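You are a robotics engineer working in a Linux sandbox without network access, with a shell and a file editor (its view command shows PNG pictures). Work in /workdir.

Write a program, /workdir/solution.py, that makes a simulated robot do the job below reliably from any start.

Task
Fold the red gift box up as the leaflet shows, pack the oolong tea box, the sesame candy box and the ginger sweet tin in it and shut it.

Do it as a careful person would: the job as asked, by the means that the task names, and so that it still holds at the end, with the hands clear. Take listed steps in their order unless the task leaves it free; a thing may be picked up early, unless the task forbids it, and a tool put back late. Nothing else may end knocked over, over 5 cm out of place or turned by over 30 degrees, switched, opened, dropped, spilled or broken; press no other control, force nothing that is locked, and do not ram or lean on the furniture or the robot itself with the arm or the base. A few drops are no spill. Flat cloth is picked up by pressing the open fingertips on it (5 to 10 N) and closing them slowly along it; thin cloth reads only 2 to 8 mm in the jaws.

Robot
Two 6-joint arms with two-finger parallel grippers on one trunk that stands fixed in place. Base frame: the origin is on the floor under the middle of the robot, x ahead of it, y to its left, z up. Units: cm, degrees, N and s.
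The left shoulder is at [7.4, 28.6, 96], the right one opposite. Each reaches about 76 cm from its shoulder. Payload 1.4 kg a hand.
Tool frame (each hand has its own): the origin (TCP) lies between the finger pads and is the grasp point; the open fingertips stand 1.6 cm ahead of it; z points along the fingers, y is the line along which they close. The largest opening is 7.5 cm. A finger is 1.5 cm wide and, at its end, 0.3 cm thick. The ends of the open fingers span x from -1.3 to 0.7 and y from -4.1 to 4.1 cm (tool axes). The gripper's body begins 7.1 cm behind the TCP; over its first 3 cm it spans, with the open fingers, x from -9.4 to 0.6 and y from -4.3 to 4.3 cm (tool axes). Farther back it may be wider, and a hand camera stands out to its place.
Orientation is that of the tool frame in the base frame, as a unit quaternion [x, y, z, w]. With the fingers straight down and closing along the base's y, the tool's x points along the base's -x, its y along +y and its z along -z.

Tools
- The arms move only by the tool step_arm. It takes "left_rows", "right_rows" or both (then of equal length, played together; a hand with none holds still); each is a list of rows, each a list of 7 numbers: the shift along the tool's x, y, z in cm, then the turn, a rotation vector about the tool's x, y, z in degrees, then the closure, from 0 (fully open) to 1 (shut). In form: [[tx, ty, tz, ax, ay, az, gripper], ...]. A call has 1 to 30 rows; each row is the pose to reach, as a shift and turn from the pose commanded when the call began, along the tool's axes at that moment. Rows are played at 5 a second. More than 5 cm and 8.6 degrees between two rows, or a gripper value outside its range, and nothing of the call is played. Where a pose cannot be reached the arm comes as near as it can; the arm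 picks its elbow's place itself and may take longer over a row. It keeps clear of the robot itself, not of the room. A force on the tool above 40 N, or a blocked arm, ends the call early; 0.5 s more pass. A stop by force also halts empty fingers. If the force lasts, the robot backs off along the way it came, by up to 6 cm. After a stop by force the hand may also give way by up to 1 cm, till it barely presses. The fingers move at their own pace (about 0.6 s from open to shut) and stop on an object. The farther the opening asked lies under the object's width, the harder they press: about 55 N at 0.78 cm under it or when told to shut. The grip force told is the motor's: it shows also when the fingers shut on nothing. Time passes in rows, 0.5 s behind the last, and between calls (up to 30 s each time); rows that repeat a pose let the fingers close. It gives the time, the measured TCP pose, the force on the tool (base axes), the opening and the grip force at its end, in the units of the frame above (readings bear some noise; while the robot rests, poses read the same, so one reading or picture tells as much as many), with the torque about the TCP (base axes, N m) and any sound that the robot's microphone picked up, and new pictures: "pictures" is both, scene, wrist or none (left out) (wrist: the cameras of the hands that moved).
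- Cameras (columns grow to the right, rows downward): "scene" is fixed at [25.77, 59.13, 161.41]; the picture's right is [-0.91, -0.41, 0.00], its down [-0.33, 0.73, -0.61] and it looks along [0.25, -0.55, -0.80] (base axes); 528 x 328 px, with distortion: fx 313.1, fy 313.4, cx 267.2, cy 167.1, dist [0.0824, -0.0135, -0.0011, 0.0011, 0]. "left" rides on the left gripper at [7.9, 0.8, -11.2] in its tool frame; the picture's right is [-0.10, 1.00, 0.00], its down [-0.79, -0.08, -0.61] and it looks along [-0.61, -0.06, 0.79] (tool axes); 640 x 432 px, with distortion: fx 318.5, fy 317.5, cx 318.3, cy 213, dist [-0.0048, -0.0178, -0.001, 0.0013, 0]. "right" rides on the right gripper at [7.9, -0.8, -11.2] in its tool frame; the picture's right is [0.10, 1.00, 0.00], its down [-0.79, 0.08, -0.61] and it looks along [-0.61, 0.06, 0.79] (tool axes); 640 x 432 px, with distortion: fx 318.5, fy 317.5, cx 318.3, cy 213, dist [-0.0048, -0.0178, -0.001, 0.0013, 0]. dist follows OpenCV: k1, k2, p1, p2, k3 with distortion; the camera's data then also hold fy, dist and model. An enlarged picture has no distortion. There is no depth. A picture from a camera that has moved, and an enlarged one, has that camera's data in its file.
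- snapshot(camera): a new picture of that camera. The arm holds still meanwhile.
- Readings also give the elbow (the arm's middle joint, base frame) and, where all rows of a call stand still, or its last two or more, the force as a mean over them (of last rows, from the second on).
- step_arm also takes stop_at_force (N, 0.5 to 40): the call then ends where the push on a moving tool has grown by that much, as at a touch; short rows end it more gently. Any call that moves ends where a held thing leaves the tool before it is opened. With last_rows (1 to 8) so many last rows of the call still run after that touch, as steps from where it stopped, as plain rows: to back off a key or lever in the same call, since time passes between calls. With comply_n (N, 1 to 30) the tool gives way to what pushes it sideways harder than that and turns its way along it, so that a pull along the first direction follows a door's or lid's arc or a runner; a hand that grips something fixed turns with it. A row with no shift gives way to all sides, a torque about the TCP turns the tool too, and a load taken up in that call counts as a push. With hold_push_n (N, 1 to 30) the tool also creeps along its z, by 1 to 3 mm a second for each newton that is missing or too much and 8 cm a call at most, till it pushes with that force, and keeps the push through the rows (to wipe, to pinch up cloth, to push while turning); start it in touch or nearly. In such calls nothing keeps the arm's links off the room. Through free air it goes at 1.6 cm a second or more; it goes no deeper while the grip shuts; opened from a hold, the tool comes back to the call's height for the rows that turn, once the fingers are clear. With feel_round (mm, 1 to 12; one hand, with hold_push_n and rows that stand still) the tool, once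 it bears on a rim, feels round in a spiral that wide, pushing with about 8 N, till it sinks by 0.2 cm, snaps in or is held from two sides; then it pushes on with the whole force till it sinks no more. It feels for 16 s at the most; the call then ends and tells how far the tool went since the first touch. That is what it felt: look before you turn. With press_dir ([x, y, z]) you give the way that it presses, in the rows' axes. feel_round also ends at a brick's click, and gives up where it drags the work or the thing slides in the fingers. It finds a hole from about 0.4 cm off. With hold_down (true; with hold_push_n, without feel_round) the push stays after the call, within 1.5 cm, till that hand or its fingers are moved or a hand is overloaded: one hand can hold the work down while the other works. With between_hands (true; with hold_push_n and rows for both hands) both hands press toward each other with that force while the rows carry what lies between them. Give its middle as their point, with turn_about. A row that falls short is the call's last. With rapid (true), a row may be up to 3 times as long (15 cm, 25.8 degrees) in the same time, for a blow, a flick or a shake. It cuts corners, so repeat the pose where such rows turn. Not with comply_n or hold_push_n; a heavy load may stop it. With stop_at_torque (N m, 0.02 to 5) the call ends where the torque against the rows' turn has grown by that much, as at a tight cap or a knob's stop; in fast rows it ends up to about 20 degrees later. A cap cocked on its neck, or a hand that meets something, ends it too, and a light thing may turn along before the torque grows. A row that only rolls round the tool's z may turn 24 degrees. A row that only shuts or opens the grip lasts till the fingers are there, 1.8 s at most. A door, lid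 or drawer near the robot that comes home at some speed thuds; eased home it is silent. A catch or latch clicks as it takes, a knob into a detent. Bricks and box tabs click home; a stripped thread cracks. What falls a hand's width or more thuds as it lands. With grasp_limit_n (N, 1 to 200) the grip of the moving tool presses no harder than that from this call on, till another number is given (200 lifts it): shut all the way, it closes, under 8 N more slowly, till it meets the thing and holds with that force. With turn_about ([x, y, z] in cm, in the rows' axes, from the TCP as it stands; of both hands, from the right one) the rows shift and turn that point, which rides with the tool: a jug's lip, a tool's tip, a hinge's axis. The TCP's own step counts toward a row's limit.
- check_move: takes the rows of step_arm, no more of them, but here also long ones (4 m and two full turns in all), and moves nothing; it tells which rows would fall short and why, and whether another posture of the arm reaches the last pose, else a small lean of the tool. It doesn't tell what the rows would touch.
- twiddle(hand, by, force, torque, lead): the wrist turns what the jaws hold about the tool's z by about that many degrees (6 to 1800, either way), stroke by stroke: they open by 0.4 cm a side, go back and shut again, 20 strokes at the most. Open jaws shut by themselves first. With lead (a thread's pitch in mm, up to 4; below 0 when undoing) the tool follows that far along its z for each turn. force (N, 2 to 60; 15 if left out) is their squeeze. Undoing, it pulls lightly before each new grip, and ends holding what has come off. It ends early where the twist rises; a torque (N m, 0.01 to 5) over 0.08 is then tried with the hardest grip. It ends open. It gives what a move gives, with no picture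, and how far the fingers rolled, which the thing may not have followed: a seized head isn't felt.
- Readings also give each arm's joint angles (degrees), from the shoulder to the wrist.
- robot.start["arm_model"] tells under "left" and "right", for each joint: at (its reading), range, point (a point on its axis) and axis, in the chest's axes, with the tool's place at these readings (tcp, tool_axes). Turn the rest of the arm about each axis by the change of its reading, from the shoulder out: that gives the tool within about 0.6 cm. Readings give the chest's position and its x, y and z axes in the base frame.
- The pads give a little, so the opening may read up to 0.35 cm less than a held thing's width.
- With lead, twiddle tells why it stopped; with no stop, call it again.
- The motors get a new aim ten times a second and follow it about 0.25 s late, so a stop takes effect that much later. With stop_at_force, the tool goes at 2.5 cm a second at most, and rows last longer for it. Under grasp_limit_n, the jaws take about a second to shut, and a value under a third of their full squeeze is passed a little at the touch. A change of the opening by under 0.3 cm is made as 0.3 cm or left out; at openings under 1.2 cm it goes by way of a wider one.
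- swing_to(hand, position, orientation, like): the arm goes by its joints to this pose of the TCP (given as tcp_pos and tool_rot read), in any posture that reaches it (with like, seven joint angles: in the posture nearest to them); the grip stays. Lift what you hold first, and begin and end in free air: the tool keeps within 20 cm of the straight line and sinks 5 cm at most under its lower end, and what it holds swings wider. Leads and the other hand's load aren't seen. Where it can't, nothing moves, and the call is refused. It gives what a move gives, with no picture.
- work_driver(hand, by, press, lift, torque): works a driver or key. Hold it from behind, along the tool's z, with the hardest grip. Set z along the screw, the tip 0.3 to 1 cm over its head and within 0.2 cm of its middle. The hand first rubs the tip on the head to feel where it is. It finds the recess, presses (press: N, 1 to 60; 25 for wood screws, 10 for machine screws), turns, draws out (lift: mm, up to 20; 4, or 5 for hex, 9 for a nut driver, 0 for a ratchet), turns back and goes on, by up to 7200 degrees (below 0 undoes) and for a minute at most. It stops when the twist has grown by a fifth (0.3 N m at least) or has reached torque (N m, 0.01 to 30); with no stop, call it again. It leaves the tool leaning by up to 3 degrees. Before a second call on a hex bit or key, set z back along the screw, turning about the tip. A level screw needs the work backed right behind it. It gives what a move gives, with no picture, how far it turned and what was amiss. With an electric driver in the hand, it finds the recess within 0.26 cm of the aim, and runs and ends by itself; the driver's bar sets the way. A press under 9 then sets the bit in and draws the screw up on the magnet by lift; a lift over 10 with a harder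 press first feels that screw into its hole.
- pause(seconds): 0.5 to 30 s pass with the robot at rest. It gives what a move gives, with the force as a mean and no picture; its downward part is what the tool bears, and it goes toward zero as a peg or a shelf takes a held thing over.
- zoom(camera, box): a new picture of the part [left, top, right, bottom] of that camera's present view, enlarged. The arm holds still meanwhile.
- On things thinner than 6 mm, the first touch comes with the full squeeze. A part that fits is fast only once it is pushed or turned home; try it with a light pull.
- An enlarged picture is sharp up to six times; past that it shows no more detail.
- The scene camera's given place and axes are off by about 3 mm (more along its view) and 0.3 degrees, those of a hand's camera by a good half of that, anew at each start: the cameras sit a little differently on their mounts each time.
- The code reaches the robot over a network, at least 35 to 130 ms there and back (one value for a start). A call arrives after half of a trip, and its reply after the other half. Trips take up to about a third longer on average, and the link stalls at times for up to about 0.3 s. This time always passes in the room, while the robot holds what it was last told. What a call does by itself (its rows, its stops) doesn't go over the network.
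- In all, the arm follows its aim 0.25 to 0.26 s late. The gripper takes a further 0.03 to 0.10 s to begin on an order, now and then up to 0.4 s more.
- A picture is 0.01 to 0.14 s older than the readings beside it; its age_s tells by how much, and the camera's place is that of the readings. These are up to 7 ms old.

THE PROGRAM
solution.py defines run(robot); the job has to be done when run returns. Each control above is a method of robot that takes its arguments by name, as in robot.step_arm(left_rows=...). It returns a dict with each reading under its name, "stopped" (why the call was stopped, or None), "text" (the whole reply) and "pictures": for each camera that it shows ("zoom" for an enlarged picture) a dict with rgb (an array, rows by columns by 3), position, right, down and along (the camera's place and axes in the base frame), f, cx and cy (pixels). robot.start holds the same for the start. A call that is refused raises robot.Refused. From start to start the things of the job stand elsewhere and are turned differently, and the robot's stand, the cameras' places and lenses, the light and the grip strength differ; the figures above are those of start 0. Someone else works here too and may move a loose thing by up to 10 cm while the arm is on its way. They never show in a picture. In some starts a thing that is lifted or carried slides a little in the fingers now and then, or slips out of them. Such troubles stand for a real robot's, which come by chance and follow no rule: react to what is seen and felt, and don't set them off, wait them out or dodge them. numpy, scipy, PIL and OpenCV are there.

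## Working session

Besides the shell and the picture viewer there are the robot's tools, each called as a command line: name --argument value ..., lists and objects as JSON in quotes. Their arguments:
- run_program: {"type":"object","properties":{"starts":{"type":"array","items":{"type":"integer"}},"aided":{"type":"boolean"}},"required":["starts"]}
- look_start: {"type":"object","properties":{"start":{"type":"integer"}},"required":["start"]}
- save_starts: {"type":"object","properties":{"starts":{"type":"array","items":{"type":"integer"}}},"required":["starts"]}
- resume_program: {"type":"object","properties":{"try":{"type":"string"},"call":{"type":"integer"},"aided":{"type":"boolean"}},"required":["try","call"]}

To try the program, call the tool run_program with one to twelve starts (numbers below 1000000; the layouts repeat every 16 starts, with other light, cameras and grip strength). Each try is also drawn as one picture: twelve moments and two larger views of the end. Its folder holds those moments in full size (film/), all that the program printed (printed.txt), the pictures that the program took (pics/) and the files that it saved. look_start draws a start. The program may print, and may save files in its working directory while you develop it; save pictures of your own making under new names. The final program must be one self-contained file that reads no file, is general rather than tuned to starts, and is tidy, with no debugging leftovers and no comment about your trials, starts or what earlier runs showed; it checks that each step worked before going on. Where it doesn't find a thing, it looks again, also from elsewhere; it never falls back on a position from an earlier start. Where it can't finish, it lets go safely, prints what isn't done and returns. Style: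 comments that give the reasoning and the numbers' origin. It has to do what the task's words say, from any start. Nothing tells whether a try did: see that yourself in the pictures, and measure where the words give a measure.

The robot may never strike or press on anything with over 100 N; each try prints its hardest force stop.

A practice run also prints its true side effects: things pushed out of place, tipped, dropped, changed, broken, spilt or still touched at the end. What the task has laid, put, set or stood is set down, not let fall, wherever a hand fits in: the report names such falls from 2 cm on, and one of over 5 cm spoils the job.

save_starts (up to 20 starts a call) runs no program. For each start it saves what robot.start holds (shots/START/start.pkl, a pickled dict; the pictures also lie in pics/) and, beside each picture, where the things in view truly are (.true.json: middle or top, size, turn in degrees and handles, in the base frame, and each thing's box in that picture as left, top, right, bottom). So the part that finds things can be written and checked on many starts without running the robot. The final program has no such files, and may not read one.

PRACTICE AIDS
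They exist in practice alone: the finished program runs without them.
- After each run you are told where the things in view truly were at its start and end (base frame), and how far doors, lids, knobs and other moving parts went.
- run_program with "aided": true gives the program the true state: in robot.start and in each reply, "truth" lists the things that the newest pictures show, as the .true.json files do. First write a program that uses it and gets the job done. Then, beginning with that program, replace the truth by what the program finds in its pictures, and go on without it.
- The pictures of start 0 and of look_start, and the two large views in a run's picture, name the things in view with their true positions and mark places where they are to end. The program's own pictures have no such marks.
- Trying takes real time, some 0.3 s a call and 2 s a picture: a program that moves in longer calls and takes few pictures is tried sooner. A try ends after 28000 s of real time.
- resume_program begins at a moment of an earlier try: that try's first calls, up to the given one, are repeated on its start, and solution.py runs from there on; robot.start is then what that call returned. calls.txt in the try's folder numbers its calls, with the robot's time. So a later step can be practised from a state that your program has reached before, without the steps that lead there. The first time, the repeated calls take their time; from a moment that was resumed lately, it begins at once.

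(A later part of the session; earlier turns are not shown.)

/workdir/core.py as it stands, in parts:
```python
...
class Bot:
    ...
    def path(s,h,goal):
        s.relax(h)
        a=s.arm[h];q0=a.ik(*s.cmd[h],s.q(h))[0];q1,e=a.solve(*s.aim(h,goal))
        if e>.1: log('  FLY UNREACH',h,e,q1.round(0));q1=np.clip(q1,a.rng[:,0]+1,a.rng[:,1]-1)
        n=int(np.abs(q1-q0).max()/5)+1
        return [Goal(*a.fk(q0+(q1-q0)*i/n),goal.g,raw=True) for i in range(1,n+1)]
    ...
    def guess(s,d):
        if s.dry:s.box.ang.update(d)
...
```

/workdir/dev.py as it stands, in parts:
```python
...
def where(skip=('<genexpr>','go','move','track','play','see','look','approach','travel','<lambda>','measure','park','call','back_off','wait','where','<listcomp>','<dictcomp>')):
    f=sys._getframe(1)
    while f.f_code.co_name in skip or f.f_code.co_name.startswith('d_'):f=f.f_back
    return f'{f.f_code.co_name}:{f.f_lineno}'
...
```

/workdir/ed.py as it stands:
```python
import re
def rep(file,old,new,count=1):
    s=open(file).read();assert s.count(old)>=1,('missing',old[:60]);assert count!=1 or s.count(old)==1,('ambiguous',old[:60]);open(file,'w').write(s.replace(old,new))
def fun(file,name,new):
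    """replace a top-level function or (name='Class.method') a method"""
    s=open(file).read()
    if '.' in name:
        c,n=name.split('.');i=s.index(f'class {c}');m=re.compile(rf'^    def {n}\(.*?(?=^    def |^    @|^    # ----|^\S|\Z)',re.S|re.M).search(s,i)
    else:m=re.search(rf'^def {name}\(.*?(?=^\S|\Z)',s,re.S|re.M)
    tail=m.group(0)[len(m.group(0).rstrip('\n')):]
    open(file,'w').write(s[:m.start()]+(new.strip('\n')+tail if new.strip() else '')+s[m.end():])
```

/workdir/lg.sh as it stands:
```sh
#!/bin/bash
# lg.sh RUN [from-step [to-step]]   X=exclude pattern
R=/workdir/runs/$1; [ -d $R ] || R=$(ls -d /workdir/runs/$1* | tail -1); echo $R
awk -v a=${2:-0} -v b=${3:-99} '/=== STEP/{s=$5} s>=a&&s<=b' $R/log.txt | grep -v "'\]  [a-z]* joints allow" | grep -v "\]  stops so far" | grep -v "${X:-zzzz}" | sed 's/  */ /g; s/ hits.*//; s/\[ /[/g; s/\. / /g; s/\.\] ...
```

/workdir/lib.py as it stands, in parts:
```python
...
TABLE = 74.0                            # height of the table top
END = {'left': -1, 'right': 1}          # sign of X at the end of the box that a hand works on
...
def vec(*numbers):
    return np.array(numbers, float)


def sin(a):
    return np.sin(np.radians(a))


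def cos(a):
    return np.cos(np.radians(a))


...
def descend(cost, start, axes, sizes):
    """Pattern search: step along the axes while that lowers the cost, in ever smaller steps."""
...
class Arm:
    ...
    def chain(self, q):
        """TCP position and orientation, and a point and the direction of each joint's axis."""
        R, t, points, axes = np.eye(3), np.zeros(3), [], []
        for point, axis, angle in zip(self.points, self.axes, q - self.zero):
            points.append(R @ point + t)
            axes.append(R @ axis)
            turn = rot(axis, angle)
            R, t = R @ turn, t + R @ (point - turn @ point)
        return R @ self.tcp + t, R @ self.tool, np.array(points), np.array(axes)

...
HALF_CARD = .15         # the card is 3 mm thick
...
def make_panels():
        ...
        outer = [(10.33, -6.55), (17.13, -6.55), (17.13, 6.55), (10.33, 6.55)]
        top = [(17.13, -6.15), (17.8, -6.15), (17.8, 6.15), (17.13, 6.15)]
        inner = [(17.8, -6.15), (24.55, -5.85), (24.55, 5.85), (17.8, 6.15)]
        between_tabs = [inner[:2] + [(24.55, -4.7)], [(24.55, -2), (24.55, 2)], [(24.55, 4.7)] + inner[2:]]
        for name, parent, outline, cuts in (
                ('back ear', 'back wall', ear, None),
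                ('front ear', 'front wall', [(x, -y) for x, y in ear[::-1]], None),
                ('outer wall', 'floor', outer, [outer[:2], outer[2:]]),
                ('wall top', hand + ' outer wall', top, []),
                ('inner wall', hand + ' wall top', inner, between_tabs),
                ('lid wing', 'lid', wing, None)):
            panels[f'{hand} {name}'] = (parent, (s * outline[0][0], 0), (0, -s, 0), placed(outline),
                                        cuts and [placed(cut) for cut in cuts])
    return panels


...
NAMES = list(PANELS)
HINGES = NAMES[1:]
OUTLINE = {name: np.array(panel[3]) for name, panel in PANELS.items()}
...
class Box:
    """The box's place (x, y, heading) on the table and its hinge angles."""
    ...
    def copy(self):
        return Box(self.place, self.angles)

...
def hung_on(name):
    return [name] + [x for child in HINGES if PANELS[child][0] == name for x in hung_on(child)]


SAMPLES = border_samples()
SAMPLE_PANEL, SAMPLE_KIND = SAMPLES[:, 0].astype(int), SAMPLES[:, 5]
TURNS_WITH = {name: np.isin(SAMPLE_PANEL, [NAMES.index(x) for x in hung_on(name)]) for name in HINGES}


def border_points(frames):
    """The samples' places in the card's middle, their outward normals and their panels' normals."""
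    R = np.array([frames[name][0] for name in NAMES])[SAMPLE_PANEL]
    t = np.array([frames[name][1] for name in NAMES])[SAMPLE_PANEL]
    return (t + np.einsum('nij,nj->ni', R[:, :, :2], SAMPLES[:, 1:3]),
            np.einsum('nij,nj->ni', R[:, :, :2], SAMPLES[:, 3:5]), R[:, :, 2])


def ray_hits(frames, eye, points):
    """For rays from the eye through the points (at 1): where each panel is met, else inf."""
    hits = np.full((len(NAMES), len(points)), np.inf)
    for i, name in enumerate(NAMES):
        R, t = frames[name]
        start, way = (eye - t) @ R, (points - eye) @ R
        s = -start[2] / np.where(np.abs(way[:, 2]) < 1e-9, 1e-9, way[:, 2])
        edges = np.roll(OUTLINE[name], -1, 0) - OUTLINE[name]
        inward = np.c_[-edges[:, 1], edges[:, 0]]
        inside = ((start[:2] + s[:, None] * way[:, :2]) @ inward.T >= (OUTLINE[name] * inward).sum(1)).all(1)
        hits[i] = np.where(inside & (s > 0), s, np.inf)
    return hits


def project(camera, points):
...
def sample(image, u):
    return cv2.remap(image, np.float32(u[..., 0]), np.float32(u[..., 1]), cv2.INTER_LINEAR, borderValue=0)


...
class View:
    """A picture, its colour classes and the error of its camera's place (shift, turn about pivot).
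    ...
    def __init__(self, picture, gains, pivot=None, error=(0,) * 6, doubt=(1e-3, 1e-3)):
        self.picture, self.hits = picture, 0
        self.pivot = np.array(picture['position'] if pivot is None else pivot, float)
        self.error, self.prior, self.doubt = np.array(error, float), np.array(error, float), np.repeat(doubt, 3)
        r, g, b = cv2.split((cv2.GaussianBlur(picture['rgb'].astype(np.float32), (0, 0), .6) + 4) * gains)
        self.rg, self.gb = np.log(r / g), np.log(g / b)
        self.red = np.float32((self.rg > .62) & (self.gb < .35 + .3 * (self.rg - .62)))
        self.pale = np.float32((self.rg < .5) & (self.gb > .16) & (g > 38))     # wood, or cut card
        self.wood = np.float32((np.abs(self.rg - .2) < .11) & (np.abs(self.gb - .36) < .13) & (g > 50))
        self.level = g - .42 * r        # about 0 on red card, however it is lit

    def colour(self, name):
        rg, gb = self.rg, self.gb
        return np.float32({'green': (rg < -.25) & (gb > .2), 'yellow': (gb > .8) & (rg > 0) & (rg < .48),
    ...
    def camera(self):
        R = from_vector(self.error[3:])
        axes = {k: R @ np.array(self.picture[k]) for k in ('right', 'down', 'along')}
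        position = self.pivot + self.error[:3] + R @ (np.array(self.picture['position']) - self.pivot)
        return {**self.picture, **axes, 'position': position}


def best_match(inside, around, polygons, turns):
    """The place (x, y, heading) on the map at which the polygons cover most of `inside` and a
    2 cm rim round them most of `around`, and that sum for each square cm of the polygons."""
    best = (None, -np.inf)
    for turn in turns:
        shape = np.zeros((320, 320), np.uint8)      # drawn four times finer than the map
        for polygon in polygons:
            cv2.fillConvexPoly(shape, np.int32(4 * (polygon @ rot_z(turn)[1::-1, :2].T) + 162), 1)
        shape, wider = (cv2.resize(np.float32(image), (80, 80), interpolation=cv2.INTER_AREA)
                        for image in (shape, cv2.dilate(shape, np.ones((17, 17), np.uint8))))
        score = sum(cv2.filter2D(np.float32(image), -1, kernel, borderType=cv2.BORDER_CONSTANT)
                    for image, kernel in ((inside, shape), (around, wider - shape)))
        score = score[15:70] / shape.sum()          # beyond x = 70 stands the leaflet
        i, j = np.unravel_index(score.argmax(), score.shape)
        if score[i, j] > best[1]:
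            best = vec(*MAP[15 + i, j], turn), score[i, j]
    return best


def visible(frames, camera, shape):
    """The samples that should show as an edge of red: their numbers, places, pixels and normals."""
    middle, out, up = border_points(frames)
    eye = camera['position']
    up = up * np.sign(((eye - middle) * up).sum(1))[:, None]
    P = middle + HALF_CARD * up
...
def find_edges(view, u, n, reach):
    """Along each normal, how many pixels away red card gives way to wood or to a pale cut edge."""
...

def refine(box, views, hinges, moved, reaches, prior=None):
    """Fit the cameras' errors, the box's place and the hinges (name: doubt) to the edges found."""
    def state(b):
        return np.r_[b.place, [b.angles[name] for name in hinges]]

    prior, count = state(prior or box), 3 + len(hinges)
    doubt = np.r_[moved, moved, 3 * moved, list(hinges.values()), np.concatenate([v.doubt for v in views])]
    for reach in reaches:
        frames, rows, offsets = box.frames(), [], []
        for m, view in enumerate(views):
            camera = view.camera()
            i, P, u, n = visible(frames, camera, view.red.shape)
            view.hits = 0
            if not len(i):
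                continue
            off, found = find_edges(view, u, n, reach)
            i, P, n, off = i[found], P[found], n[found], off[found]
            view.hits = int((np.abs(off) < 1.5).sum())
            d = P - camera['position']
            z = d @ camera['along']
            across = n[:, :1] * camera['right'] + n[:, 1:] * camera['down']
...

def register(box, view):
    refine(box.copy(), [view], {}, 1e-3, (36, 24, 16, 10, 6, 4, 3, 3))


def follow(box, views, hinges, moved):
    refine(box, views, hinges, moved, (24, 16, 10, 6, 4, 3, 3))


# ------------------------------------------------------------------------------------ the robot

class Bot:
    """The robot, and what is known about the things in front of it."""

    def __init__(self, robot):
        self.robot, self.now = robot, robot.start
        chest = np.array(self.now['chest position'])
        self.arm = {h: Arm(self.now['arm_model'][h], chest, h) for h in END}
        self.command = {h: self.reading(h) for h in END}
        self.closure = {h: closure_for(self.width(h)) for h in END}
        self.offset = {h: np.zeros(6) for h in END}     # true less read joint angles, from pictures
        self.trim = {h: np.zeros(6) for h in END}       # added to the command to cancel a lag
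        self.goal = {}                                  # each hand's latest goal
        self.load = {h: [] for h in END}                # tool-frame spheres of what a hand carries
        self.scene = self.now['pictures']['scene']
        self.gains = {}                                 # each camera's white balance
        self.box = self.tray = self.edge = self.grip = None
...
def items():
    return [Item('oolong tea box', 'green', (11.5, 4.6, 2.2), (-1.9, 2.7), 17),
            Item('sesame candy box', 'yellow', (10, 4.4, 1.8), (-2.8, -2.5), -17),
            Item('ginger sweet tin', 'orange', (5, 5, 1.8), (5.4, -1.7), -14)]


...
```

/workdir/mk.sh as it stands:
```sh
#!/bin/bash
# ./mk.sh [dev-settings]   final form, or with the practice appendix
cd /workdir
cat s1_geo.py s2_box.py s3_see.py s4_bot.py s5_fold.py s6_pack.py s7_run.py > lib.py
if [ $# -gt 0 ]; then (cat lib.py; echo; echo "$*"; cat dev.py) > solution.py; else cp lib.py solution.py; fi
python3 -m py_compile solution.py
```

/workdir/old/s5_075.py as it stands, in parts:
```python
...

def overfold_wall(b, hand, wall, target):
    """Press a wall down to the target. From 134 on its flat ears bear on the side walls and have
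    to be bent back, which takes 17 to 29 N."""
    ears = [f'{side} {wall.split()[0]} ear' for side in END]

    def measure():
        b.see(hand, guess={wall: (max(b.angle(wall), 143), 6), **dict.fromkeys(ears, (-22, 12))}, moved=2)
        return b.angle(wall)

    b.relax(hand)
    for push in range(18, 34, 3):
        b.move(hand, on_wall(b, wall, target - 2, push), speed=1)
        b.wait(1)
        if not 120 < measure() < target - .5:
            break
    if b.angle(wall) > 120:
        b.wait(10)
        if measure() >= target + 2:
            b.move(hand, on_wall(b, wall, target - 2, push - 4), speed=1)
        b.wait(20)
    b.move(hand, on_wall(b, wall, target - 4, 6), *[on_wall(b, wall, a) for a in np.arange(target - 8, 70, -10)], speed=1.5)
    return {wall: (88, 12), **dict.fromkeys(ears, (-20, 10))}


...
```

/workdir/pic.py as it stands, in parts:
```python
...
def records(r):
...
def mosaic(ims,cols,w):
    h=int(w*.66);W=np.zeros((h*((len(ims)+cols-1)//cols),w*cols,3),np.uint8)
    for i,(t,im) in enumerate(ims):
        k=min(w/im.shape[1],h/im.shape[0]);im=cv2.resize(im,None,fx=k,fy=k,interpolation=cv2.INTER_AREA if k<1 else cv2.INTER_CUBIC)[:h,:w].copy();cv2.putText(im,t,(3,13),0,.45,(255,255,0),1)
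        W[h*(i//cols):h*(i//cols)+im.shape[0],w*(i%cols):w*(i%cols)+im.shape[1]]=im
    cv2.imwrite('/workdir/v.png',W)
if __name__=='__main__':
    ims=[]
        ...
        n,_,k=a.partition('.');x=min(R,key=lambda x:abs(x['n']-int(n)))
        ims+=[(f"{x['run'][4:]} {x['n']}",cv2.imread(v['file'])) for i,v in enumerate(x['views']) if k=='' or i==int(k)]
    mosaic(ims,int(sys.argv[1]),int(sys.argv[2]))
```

```bash
cd /workdir && cp s3_see.py old/s3_076.py && python3 - <<'E'
from ed import *
F='s3_see.py'
rep(F,'''TURNS_WITH = {name: np.isin(SAMPLE_PANEL, [NAMES.index(x) for x in hung_on(name)]) for name in HINGES}
''','''TURNS_WITH = {name: np.isin(SAMPLE_PANEL, [NAMES.index(x) for x in hung_on(name)]) for name in HINGES}
EVERY_SAMPLE = np.arange(len(SAMPLES))
CORNERS = np.array([np.resize(OUTLINE[name], (12, 2)) for name in NAMES])
INWARD = (np.array([np.resize(np.roll(OUTLINE[name], -1, 0), (12, 2)) for name in NAMES]) - CORNERS) @ ((0, 1), (-1, 0))
RIM = {name: np.linspace(OUTLINE[name], np.roll(OUTLINE[name], -1, 0), 3, False, axis=1).reshape(-1, 2) for name in NAMES}


def stacked(frames):
    return [np.array([frames[name][k] for name in NAMES]) for k in (0, 1)]
''')
fun(F,'border_points','''
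def border_points(frames, i=EVERY_SAMPLE):
    """The samples' places in the card's middle, their outward normals and their panels' normals."""
    R, t = (x[SAMPLE_PANEL[i]] for x in stacked(frames))
    return (t + np.einsum('nij,nj->ni', R[:, :, :2], SAMPLES[i, 1:3]),
            np.einsum('nij,nj->ni', R[:, :, :2], SAMPLES[i, 3:5]), R[:, :, 2])
''')
fun(F,'ray_hits','''
def ray_hits(frames, eye, points):
    """For rays from the eye through the points (at 1): where each panel is met, else inf."""
    R, t = stacked(frames)
    start, way = (eye - t)[:, None] @ R, (points - eye) @ R
    s = -start[..., 2] / np.where(np.abs(way[..., 2]) < 1e-9, 1e-9, way[..., 2])
    met = start[..., :2] + s[..., None] * way[..., :2]
    inside = (INWARD @ met.swapaxes(1, 2) >= (CORNERS * INWARD).sum(2)[..., None]).all(1)
    return np.where(inside & (s > 0), s, np.inf)
''')
rep(F,'''        self.level = g - .42 * r        # about 0 on red card, however it is lit
''','''        self.level = g - .42 * r        # about 0 on red card, however it is lit
        self.grey = np.float32(np.hypot(self.rg, self.gb) < .2)
        self.evidence = None
''')
rep(F,'''        return {**self.picture, **axes, 'position': position}
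''','''        return {**self.picture, **axes, 'position': position}

    def painted(self, frames, names):
        """Where these panels are, in a picture a quarter as wide."""
        camera, mask = self.camera(), np.zeros(np.array(self.red.shape) // 4, np.uint8)
        rims = [RIM[name] @ frames[name][0][:, :2].T + frames[name][1] for name in names]
        points = np.vstack(rims)
        pixels = np.int32(4 * project(camera, points).clip(-3000, 3000) - 6)
        ahead, ends = (points - camera['position']) @ camera['along'] > 2, np.cumsum([len(rim) for rim in rims])
        for u, kept in zip(np.split(pixels, ends[:-1]), np.split(ahead, ends[:-1])):
            if kept.sum() > 2:
                cv2.fillConvexPoly(mask, u[kept], 1, shift=4)
        return mask

    def weigh(self, box):
        """Each quarter-size pixel's say on whether card is there, in square cm: red for, and other
        colours against. An arm may hide card, and beyond the table there is red furniture."""
        camera, (height, width) = self.camera(), np.array(self.red.shape) // 4
        red, grey = (cv2.resize(image[:4 * height, :4 * width], (width, height), interpolation=cv2.INTER_AREA)
                     for image in (self.red, self.grey))
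        v, u = 4 * np.mgrid[:height, :width, ][..., None] + 1.5
        rays = camera['along'] + ((u - camera['cx']) * camera['right'] + (v - camera['cy']) * camera['down']) / camera['f']
        x, y, _ = (camera['position'] + rays * (TABLE - camera['position'][2]) / np.minimum(rays[..., 2:], -1e-3)).T
        on_table = ((x < 74) & (y > -49) & (y < 70) & (x > 10)).T
        area = (4 * np.linalg.norm(box.origin - camera['position']) / camera['f']) ** 2
        self.evidence = np.float32(area * (red * on_table - np.maximum(1 - red - grey, 0)))
''')
fun(F,'visible','''
def visible(frames, camera, shape, among=EVERY_SAMPLE):
    """The samples that should show as an edge of red: their numbers, places, pixels and normals."""
    middle, out, up = border_points(frames, among)
    eye = camera['position']
    up = up * np.sign(((eye - middle) * up).sum(1))[:, None]
    P = middle + HALF_CARD * up
    distance = np.linalg.norm(eye - P, axis=1)
    ray = (eye - P) / distance[:, None]
    u, along, beyond = project(camera, np.array([P, P + .05 * np.cross(up, out), P + .05 * out]))
    n = (along - u) @ ((0, -1), (1, 0)) / (np.linalg.norm(along - u, axis=1)[:, None] + 1e-9)
    n *= np.sign(((beyond - u) * n).sum(1))[:, None]
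    i = np.flatnonzero(((P - eye) @ camera['along'] > 4) & (u > 4).all(1) & (u < np.array(shape[1::-1]) - 5).all(1)
                       & ((ray * up).sum(1) > .13))
    pixel, across = distance[i] / camera['f'], n[i, :1] * camera['right'] + n[i, 1:] * camera['down']
    inside = ray_hits(frames, eye, P[i] - 2.5 * pixel[:, None] * across)
    inside[SAMPLE_PANEL[among[i]], np.arange(len(i))] = np.inf
    cut_face = 2 * HALF_CARD * np.abs((up[i] * across).sum(1)) * ((ray[i] * out[i]).sum(1) > 0)
    outside = ray_hits(frames, eye, P[i] + (cut_face + .1 + 2 * pixel)[:, None] * across).min(0)
    kind = SAMPLE_KIND[among[i]]
    shows_cut = (kind == 2) | (kind == 1) & (cut_face > 1.5 * pixel)
    i = i[(inside.min(0) > 1) & (np.isinf(outside) | shows_cut & (outside > 1))]
    return among[i], P[i], u[i], n[i]
''')
rep(F,'''def refine(box, views, hinges, moved, reaches, prior=None):
    """Fit the cameras' errors, the box's place and the hinges (name: doubt) to the edges found."""''','''def edge_score(view, frames, among=EVERY_SAMPLE, tolerance=.25):
    """A point for each sample on an edge in the picture, less some for each that is not, unless
    an arm covers the spot."""
    camera = view.camera()
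    i, P, u, n = visible(frames, camera, view.red.shape, among)
    if not len(i):
        return 0
    width = np.clip(tolerance * camera['f'] / np.linalg.norm(P - camera['position'], axis=1), 1.5, 5)
    off, found = find_edges(view, u, n, 8)
    hidden = sample(view.grey, u[:, None] + n[:, None] * vec(-4, 0, 4)[:, None]).max(1)
    return np.where(found, 1.4 * np.exp(-.5 * (off / width) ** 2) - .4, -.4 * (1 - hidden)).sum()


def refine(box, views, hinges, moved, reaches, prior=None, among=EVERY_SAMPLE):
    """Fit the cameras' errors, the box's place and the hinges (name: doubt) to the edges found."""''')
rep(F,"i, P, u, n = visible(frames, camera, view.red.shape)\n","i, P, u, n = visible(frames, camera, view.red.shape, among)\n")
fun(F,'register','''
def settle(box, views, moved, among=EVERY_SAMPLE):
    """Fit the box's place and the cameras' errors. A wide search can fasten on wrong edges, so
    what it finds counts only if it explains more of the pictures than a narrow one."""
    errors, tried = [view.error.copy() for view in views], []
    for reaches in ((8, 5, 3, 3), (32, 20, 12, 7, 4, 3)):
        trial = box.copy()
        for view, error in zip(views, errors):
            view.error = error.copy()
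        refine(trial, views, {}, moved, reaches, among=among)
        strayed = np.concatenate([(view.error - view.prior) / view.doubt for view in views])
        score = sum(edge_score(view, trial.frames(), among, .1) for view in views) - 3 * strayed @ strayed
        tried.append((score, trial.place, [(view.error, view.hits) for view in views]))
    _, box.place, fits = max(tried, key=lambda t: t[0])
    for view, fit in zip(views, fits):
        view.error, view.hits = fit


def register(box, view):
    settle(box.copy(), [view], 1e-3)


def relocate(box, view, still):
    """If panels that have not been turned lie where the picture shows none, search for the box."""
    def cost(place):
        return -(view.evidence * view.painted(Box(place, box.angles).frames(), NAMES)).sum()

    if (view.evidence * view.painted(box.frames(), still)).clip(None, 0).sum() < -25:
        axes = np.diag([1, 1, 3])
        starts = [box.place] + [box.place + (7 * cos(a), 7 * sin(a), 0) for a in range(0, 360, 60)]
        best = min((descend(cost, start, axes, (3, 1.5)) for start in starts), key=cost)
        best = descend(cost, best, axes, (.8, .4))
        if cost(best) < cost(box.place) - 25:
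            box.place = best


def scan(box, views, axis, guess, doubts, spread):
    """Turn hinges together (name: share) to where outline and edges suit the pictures best."""
    name = next(iter(axis))
    moving, frames = hung_on(name), box.frames()
    among = np.flatnonzero(TURNS_WITH[name])
    stride = 1 + len(among) // 150
    open_to = [view.evidence * (1 - view.painted(frames, [x for x in NAMES if x not in moving])) for view in views]

    def score(turn):
        angles = {x: box.angles[x] + share * turn for x, share in axis.items()}
        frames = Box(box.place, {**box.angles, **angles}).frames()
        return (sum(1.5 * (free * view.painted(frames, moving)).sum() + stride * edge_score(view, frames, among[::stride])
                    for view, free in zip(views, open_to))
                - 4 * sum(np.log1p(((angle - guess[x]) / doubts[x]) ** 2) for x, angle in angles.items()))

    low, high = (-75, 175) if 'ear' in name or name in ('lid', 'tuck flap') else (-8, 175)
    turns = [t for t in np.arange(-(spread // 4), spread // 4 + 1) * 4 if t == 0 or low < box.angles[name] + t < high]
    best = max(turns, key=score)
    best = max(best + vec(0, -2, -1, 1, 2), key=score)
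    for x, share in axis.items():
        box.angles[x] += share * best
''')
fun(F,'follow','''
def follow(box, views, hinges, moved):
    """Fit the box to the pictures; the first is the scene's. `hinges` (name: doubt) have been turned."""
    loose = [name for name in HINGES if hinges.get(name, 0) > 4]
    still = [name for name in NAMES if not any(name in hung_on(x) for x in loose)]
    for view in views:
        view.weigh(box)
    relocate(box, views[0], still)
    prior = box.copy()
    settle(box, views, moved, np.flatnonzero(np.isin(SAMPLE_PANEL, [NAMES.index(name) for name in still])))
    # A panel can also turn while the one that hangs on it keeps its direction.
    axes = [{name: 1} for name in loose if 'top' not in name]
    axes += [{a: 1, c: -1} for a in loose for c in loose if c in hung_on(a)[1:] and 'ear' not in c and 'top' not in a + c]
    for first in (True, False)[:len(axes)]:
        for axis in axes:
            doubt = min(hinges[name] for name in axis)
            scan(box, views, axis, prior.angles, hinges, (180 if doubt >= 10 and len(axis) == 1 else 3 * doubt) if first else 12)
    prior.angles.update({name: box.angles[name] for name in loose})
    creeping = {name: 1.5 for name in HINGES if abs(box.angles[name]) > 3}
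    refine(box, views, {**creeping, **{name: min(doubt, 5) for name, doubt in hinges.items()}}, moved, (10, 6, 4, 3), prior)
''')
E
./mk.sh; cat > ev.py <<'E'
"""ev.py [-w where] RUNGLOB...: replay the recorded pictures through follow()"""
import sys,glob,os,time,pickle,collections
os.environ['OMP_NUM_THREADS']=os.environ['OPENBLAS_NUM_THREADS']='1'
from lib import *
from pic import records,mosaic
cv2.setNumThreads(1)
np.set_printoptions(precision=1,suppress=True,linewidth=200)
def short(k):return k.replace('left ','L').replace('right ','R').replace(' wall','').replace(' ','')
def mkview(m,cal=None):
    pic={k:v for k,v in m.items() if k not in('hash','shape','pivot','prior','doubt','gains','file')};pic['rgb']=cv2.imread(m['file'])[...,::-1].copy()
    v=View(pic,m['gains'],m['pivot'],m['prior'],m['doubt'][[0,3]])
    if cal is not None:v.error=cal.copy();v.prior=cal.copy()
    return v
def load(run):
    R=[x for x in records(run) if x['kind']=='box' and x['truth'] and all(m['file'] for m in x['views'])];cal=None
    if R:
        x=R[0];v=mkview(x['views'][0]);v.doubt=np.repeat((.5,.4),3)
        if x.get('mode','truth')=='truth':refine(Box(*x['truth']),[v],{},1e-3,(16,10,6,4,3,3))
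        cal=v.error
    return R,cal
def one(x,cal):
    box=Box(*x['prior']);views=[mkview(m,cal if i==0 else None) for i,m in enumerate(x['views'])];t=time.process_time();follow(box,views,x['hinges'],x['moved']);return box,views,time.process_time()-t
def draw(v,box,col,im=None):
    im=v.picture['rgb'][...,::-1].copy() if im is None else im;cam=v.camera();F=box.frames();P=border_points(F)[0];ok=((P-cam['position'])@cam['along']>3)&(ray_hits(F,cam['position'],P).min(0)>.97)
    for u in project(cam,P[ok]).clip(-99,999):cv2.circle(im,(int(u[0]+.5),int(u[1]+.5)),1,col,-1)
    return im
def work(a):
    run,w=a;R,cal=load(run);out=[];seen=collections.Counter()
    for x in R:
        key=x['where'].split(':')[0],tuple(x['hinges']);seen[key]+=1
        if (w and not any(k in x['where'] for k in w.split(','))) or seen[key]>(4 if x['hinges'] else 2) and 'stroke' not in key[0] or (x['tilt'] or 0)>4 or key[0]=='overfold_wall' and seen[key]>2:continue
        box,views,dt=one(x,cal);T=Box(*x['truth'])
        err={k:box.angles[k]-T.angles[k] for k in HINGES if k not in x['stale']}
        for h in END:
            if h+' inner wall' in err:err[h+' inner wall']+=err.pop(h+' wall top',0)
        out.append(dict(run=run,n=x['n'],where=key[0],dp=box.place-T.place,err=err,hinges=x['hinges'],dt=dt,T=T.angles,P=x['prior'][1],hits=[v.hits for v in views],jump=[np.abs(v.error-v.prior)[:3].max() for v in views[1:]]))
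    return out
if __name__=='__main__':
    A=sys.argv[1:];w=None
    if A[0]=='-d':
        ims=[]
        for a in A[3:]:
            if '_' in a:R,cal=load(a);continue
            n,_,k=a.partition('.');x=min(R,key=lambda x:abs(x['n']-int(n)));box,views,_=one(x,cal);T=Box(*x['truth']);print(n,x['where'],box.place-T.place,{short(k):(round(box.angles[k]),round(T.angles[k])) for k in x['hinges']},[(v.hits,v.error-v.prior) for v in views[1:]])
            ims+=[(f"{x['run'][4:]} {x['n']}",draw(v,box,(255,255,0))) for i,v in enumerate(views) if k=='' or i==int(k)]
        mosaic(ims,int(A[1]),int(A[2]));sys.exit()
    if A[0]=='-w':w=A[1];A=A[2:]
    import multiprocessing as mp
    runs=[os.path.basename(r) for a in A for r in sorted(glob.glob('runs/'+a))]
    O=[o for l in mp.Pool(2).map(work,[(r,w) for r in runs],1) for o in l];S=collections.defaultdict(list);bad=0
    for o in O:
        for k in o['hinges']:
            if k in o['err']:S[o['where'][:9]+' '+short(k)].append(o['err'][k])
        big={k:e for k,e in o['err'].items() if abs(e)>(float(os.environ.get('TOL',5)) if k in o['hinges'] else 9)}
        if big or np.abs(o['dp']/(1,1,3)).max()>.8 or max(o['jump'],default=0)>1:
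            bad+=1
            if bad<=int(os.environ.get('N',40)):print(o['run'].replace('_start','s'),o['n'],o['where'][:10],o['dp'],' '.join('%s%s %.0f%+.0f(g%.0f)'%(short(k),'' if k in o['hinges'] else '*',o['T'][k],e,o['P'][k]) for k,e in big.items()),o['hits'],np.array(o['jump']))
    print(bad,'bad of',len(O),'dt mean %.2f max %.1f'%(np.mean([o['dt'] for o in O]),max(o['dt'] for o in O)))
    print('; '.join('%s %d %+.1f/%.1f'%(k,len(e),np.median(e),np.percentile(np.abs(e),85)) for k,e in S.items()))
E
time python3 ev.py '076_start6' '076_start15' '076_start[03]'
```

```text
076s6 127 lift_lid [0.  0.1 0.3] front* 73+12(g86) [198, 131] [0.3]
076s6 251 overfold_b [0.1 0.  0.5] Rbackear -17+5(g-12) [231, 44] [0.2]
076s6 256 overfold_b [0.1 0.  0.4] Rbackear -25+8(g-17) [231, 52] [0.1]
076s6 261 overfold_b [0.  0.  0.5] Rbackear -31+7(g-25) [235, 51] [0.2]
076s6 320 stroke [ 0.1 -0.1 -0.2] Rbackear 68+80(g140) [252, 16] [0.4]
076s6 324 stroke [ 0.1 -0.1 -0.2] Rbackear 68-11(g68) [261, 19] [0.7]
076s6 328 stroke [ 0.1 -0.1 -0.3]  [266, 70] [1.1]
076s6 373 stroke [ 0.  -0.   0.2] Rfrontear 156-9(g147) [265, 69] [0.3]
076s6 423 roll_side [ 0.  0. -0.]  [274, 51] [1.5]
076s6 444 roll_side [ 0.  -0.  -0.2]  [257, 190] [1.]
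076s6 452 stand_back [-0.  -0.1 -0.4] Rinner* 44+21(g65) [249, 86] [0.5]
076s6 466 roll_side [-0.1 -0.  -0.2] Rinner* 44+21(g44) [270, 59] [1.]
076s6 534 end_wall [ 0.  -0.1  0.6] Rinner 42-19(g65) [267, 195] [0.3]
076s15 203 fold_front [ 0.1  0.1 -0.1] Lfrontear 0-10(g-8) [334, 134] [0.2]
076s15 303 overfold_b [ 0.   0.1 -0.6] Rbackear -18-9(g-12) [217, 45] [0.3]
076s15 308 overfold_b [ 0.1  0.1 -0.5] Rbackear -25+7(g-18) [225, 48] [0.2]
076s15 333 fold_back [-0.   0.1 -0.2] Lbackear -29+7(g-20) [289, 44] [0.1]
076s15 484 end_wall [ 0.1  0.  -0.5] Rinner 46-16(g65) [293, 188] [0.3]
076s15 502 roll_side [-0.  -0.  -0.4] Router* 0+35(g35) Rinner* 46+20(g46) [252, 60] [0.1]
076s0 92 fold_front [0.  0.  0.4] Lfrontear -1-7(g-8) [240, 182] [0.5]
076s3 32 lift_front [-0.  0. -0.]  [267, 136] [1.1]
076s3 198 fold_back [ 0.1 -0.   0.2] front* 82+14(g97) [313, 1] [0.2]
22 bad of 109 dt mean 0.34 max 0.8
lift_fron front 4 +1.1/1.6; fold_fron front 5 -2.1/3.0; fold_fron Lfrontear 5 -1.0/8.1; fold_fron Rfrontear 5 -0.5/1.5; lift_lid back 4 +0.1/0.5; lift_lid lid 4 -0.4/0.8; lift_lid tuckflap 4 +0.6/0.7; turn_page back 4 -0.4/0.6; turn_page lid 4 +0.1/0.6; turn_page tuckflap 4 +1.1/1.7; fold_back back 11 -0.9/1.5; push_back back 2 +0.8/1.0; overfold_ back 6 +0.1/2.2; overfold_ lid 6 -0.8/3.4; overfold_ Lbackear 6 +0.5/4.0; overfold_ Rbackear 6 +6.2/8.3; fold_back lid 2 +1.8/2.0; fold_back front 2 -2.6/2.8; fold_back Lbackear 2 +4.1/5.8; fold_back Rbackear 2 +1.7/2.1; stroke Rbackear 7 -0.5/17.6; stroke back 7 -0.5/0.7; stroke Rfrontear 6 -1.6/4.1; lift_side Router 2 -1.0/1.1; lift_side Rinner 2 +1.7/1.8; stand_bac back 8 -0.7/1.2; roll_side Router 8 -1.2/1.6; roll_side Rinner 8 +0.8/0.9; end_wall Router 7 -2.6/2.8; end_wall Rinner 2 -17.6/18.6
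real	0m21.064s
user	0m40.057s
sys	0m0.229s
```

```bash
cd /workdir && python3 ev.py -d 4 480 076_start6 320 324 373 423 534 076_start15 484
```

```text
320 stroke:1501 [ 0.1 -0.1 -0.2] {'Rbackear': (148, 68), 'back': (80, 80)} [(16, array([-0. , -0. , -0.4, -0.1, -0.5,  0. ]))]
324 stroke:1514 [ 0.1 -0.1 -0.2] {'Rbackear': (57, 68), 'back': (80, 80)} [(19, array([ 0.2,  0.7, -0.3,  0.4,  1.1,  0.5]))]
373 stroke:1507 [ 0.  -0.   0.2] {'Rfrontear': (147, 156)} [(69, array([-0.1, -0.3,  0. ,  0.9, -0.2,  1.7]))]
423 roll_side:1661 [ 0.  0. -0.] {} [(51, array([ 1.5, -0.4,  0.1,  1. , -1.3, -2.4]))]
534 end_wall:1754 [ 0.  -0.1  0.6] {'Router': (-3, 0), 'Rwalltop': (20, -1), 'Rinner': (23, 42)} [(195, array([ 0.1,  0.1,  0.3, -0.2,  0.3,  0.3]))]
484 end_wall:1754 [ 0.1  0.  -0.5] {'Router': (-3, 0), 'Rwalltop': (20, 2), 'Rinner': (30, 46)} [(188, array([-0.3,  0.2,  0.2,  0.2, -0.3, -0.7]))]
```

View /workdir/v.png

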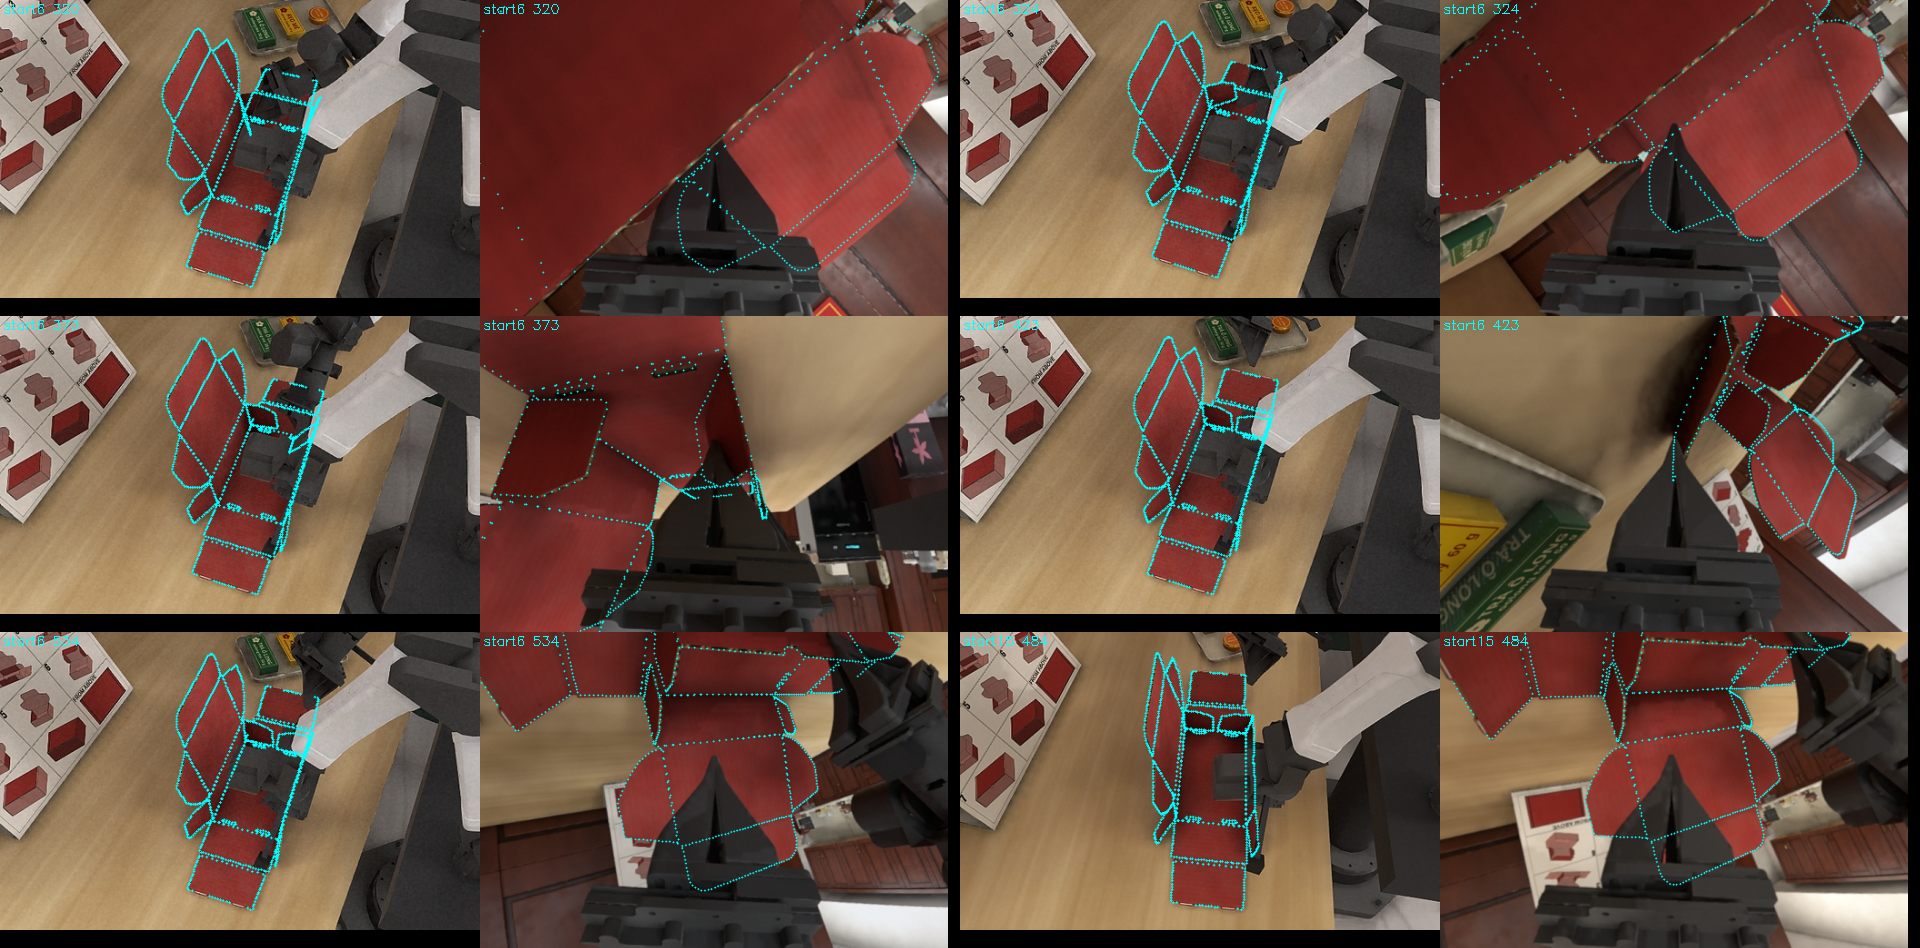

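```bash
cd /workdir && X='learn' N=400 W=150 ./lg.sh 076_start6 3 3 | sed 's/ F .*//' | awk '$1>=303 && $1<=352' | head -48; X='learn\| go ' N=400 W=150 ./lg.sh 076_start15 3 3
```

```text
303  go stroke:1500 r tip [14.6 9 3 ] goal [14.7 8.8 3 ]
304  go stroke:1500 r tip [14.2 7 3.6] goal [14.8 7.6 3.3]
305  go stroke:1500 r tip [14.2 5.9 4 ] goal [14.7 6.2 3.6]
306  go stroke:1500 r tip [14.2 5 3.9] goal [14.6 5.1 3.3]
307  go stroke:1500 r tip [14.2 4.6 3.8] goal [14.2 4.3 3.4]
308  go stroke:1500 r tip [13.7 4.3 3.6] goal [13.5 3.8 3.5]
309  go stroke:1500 r tip [13.1 4.2 4 ] goal [12.7 3.4 3.6]
310  go stroke:1500 r tip [12.7 4.2 4 ] goal [11.9 3.2 3.6]
311  go stroke:1500 r tip [12.2 4.4 3.9] goal [11.1 3.2 3.8]
312  go stroke:1500 r tip [11.9 4.5 4 ] goal [10.4 3.2 4.1]
313  go stroke:1500 r tip [11.7 4.4 4 ] goal [9.6 3 4.3]
314  go stroke:1500 r tip [11.1 4.5 4 ] goal [8.8 2.9 4.5]
315  go stroke:1500 r tip [10.7 4.6 4 ] goal [7.9 3 4.6]
316  go stroke:1500 r tip [4.4 0.9 4.5] goal [7.2 3.5 4.6]
317  go stroke:1500 r tip [3.7 2.6 6.1] goal [6.6 4.1 4.5]
320  see stroke:1501 [43.7 23.4 -83 ] back=80 Rbackear=68
321  go stroke:1513 r tip [8.4 -1.3 7.9] goal [8.7 -1.4 8.1]
324  see stroke:1514 [43.7 23.4 -83 ] back=80 Rbackear=68
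325  go stroke:1498 r tip [16.8 1.8 6.1] goal [16.1 3.9 5 ]
328  see stroke:1498 [43.7 23.4 -83 ]
329  go stroke:1499 r tip [13.6 4 3.8] goal [13.5 3.9 3.6]
330  go stroke:1500 r tip [11.1 2.6 3.9] goal [11.9 3.3 3.7]
331  go stroke:1500 r tip [10.9 3.4 3.9] goal [11.1 3.3 4 ]
332  go stroke:1500 r tip [10.5 3.6 4.3] goal [10.4 3.3 4.2]
333  go stroke:1500 r tip [9.8 3.4 4.5] goal [9.6 3.1 4.4]
334  go stroke:1500 r tip [9.1 3.1 4.6] goal [8.8 3.1 4.7]
335  go stroke:1500 r tip [8 3.3 5.2] goal [7.9 3.2 4.7]
336  go stroke:1500 r tip [7.3 3.9 5.3] goal [7.2 3.7 4.7]
337  go stroke:1500 r tip [6.9 4.5 4.4] goal [6.6 4.3 4.6]
340  see stroke:1501 [43.8 23.3 -84 ] back=80 Rbackear=151
342  go stroke:1511 r tip [12.6 3.6 3.8] goal [12.7 3.6 3.7]
343  go stroke:1513 r tip [17.7 0.4 6.6] goal [17.9 0.3 7.1]
346  see stroke:1514 [43.8 23.3 -84 ] back=80 Rbackear=91
347  go stroke:1498 r tip [17.1 -11.2 9.2] goal [16.8 -10.9 8.8]
350  see stroke:1498 [43.8 23.3 -84 ]
351  go stroke:1499 r tip [14.4 -9.9 4 ] goal [14.2 -9.7 4 ]
352  go stroke:1500 r tip [14.9 -7.2 4.8] goal [14.9 -8 4.2]
/workdir/runs/076_start15
335  === STEP 3 end_ears right real 730
335  place end_ears:1731 [44 23 -88]
340  see __init__:1093 [46 19 14]
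347  see hold:1169 [43.6 22.8 -88 ] back=86
351  see stroke:1498 [43.6 22.8 -88 ]
372  see stroke:1501 [43.6 22.8 -88 ] back=80 Rbackear=140
376  see stroke:1507 [43.6 22.8 -88 ] back=80 Rbackear=154
382  see stroke:1514 [43.6 22.8 -88 ] back=80 Rbackear=92
386  see stroke:1498 [43.6 22.8 -88 ]
405  see stroke:1501 [43.8 22.9 -88 ] Rfrontear=144
409  see stroke:1507 [43.8 22.9 -88 ] Rfrontear=151
415  see stroke:1514 [43.7 22.9 -88 ] Rfrontear=91
```

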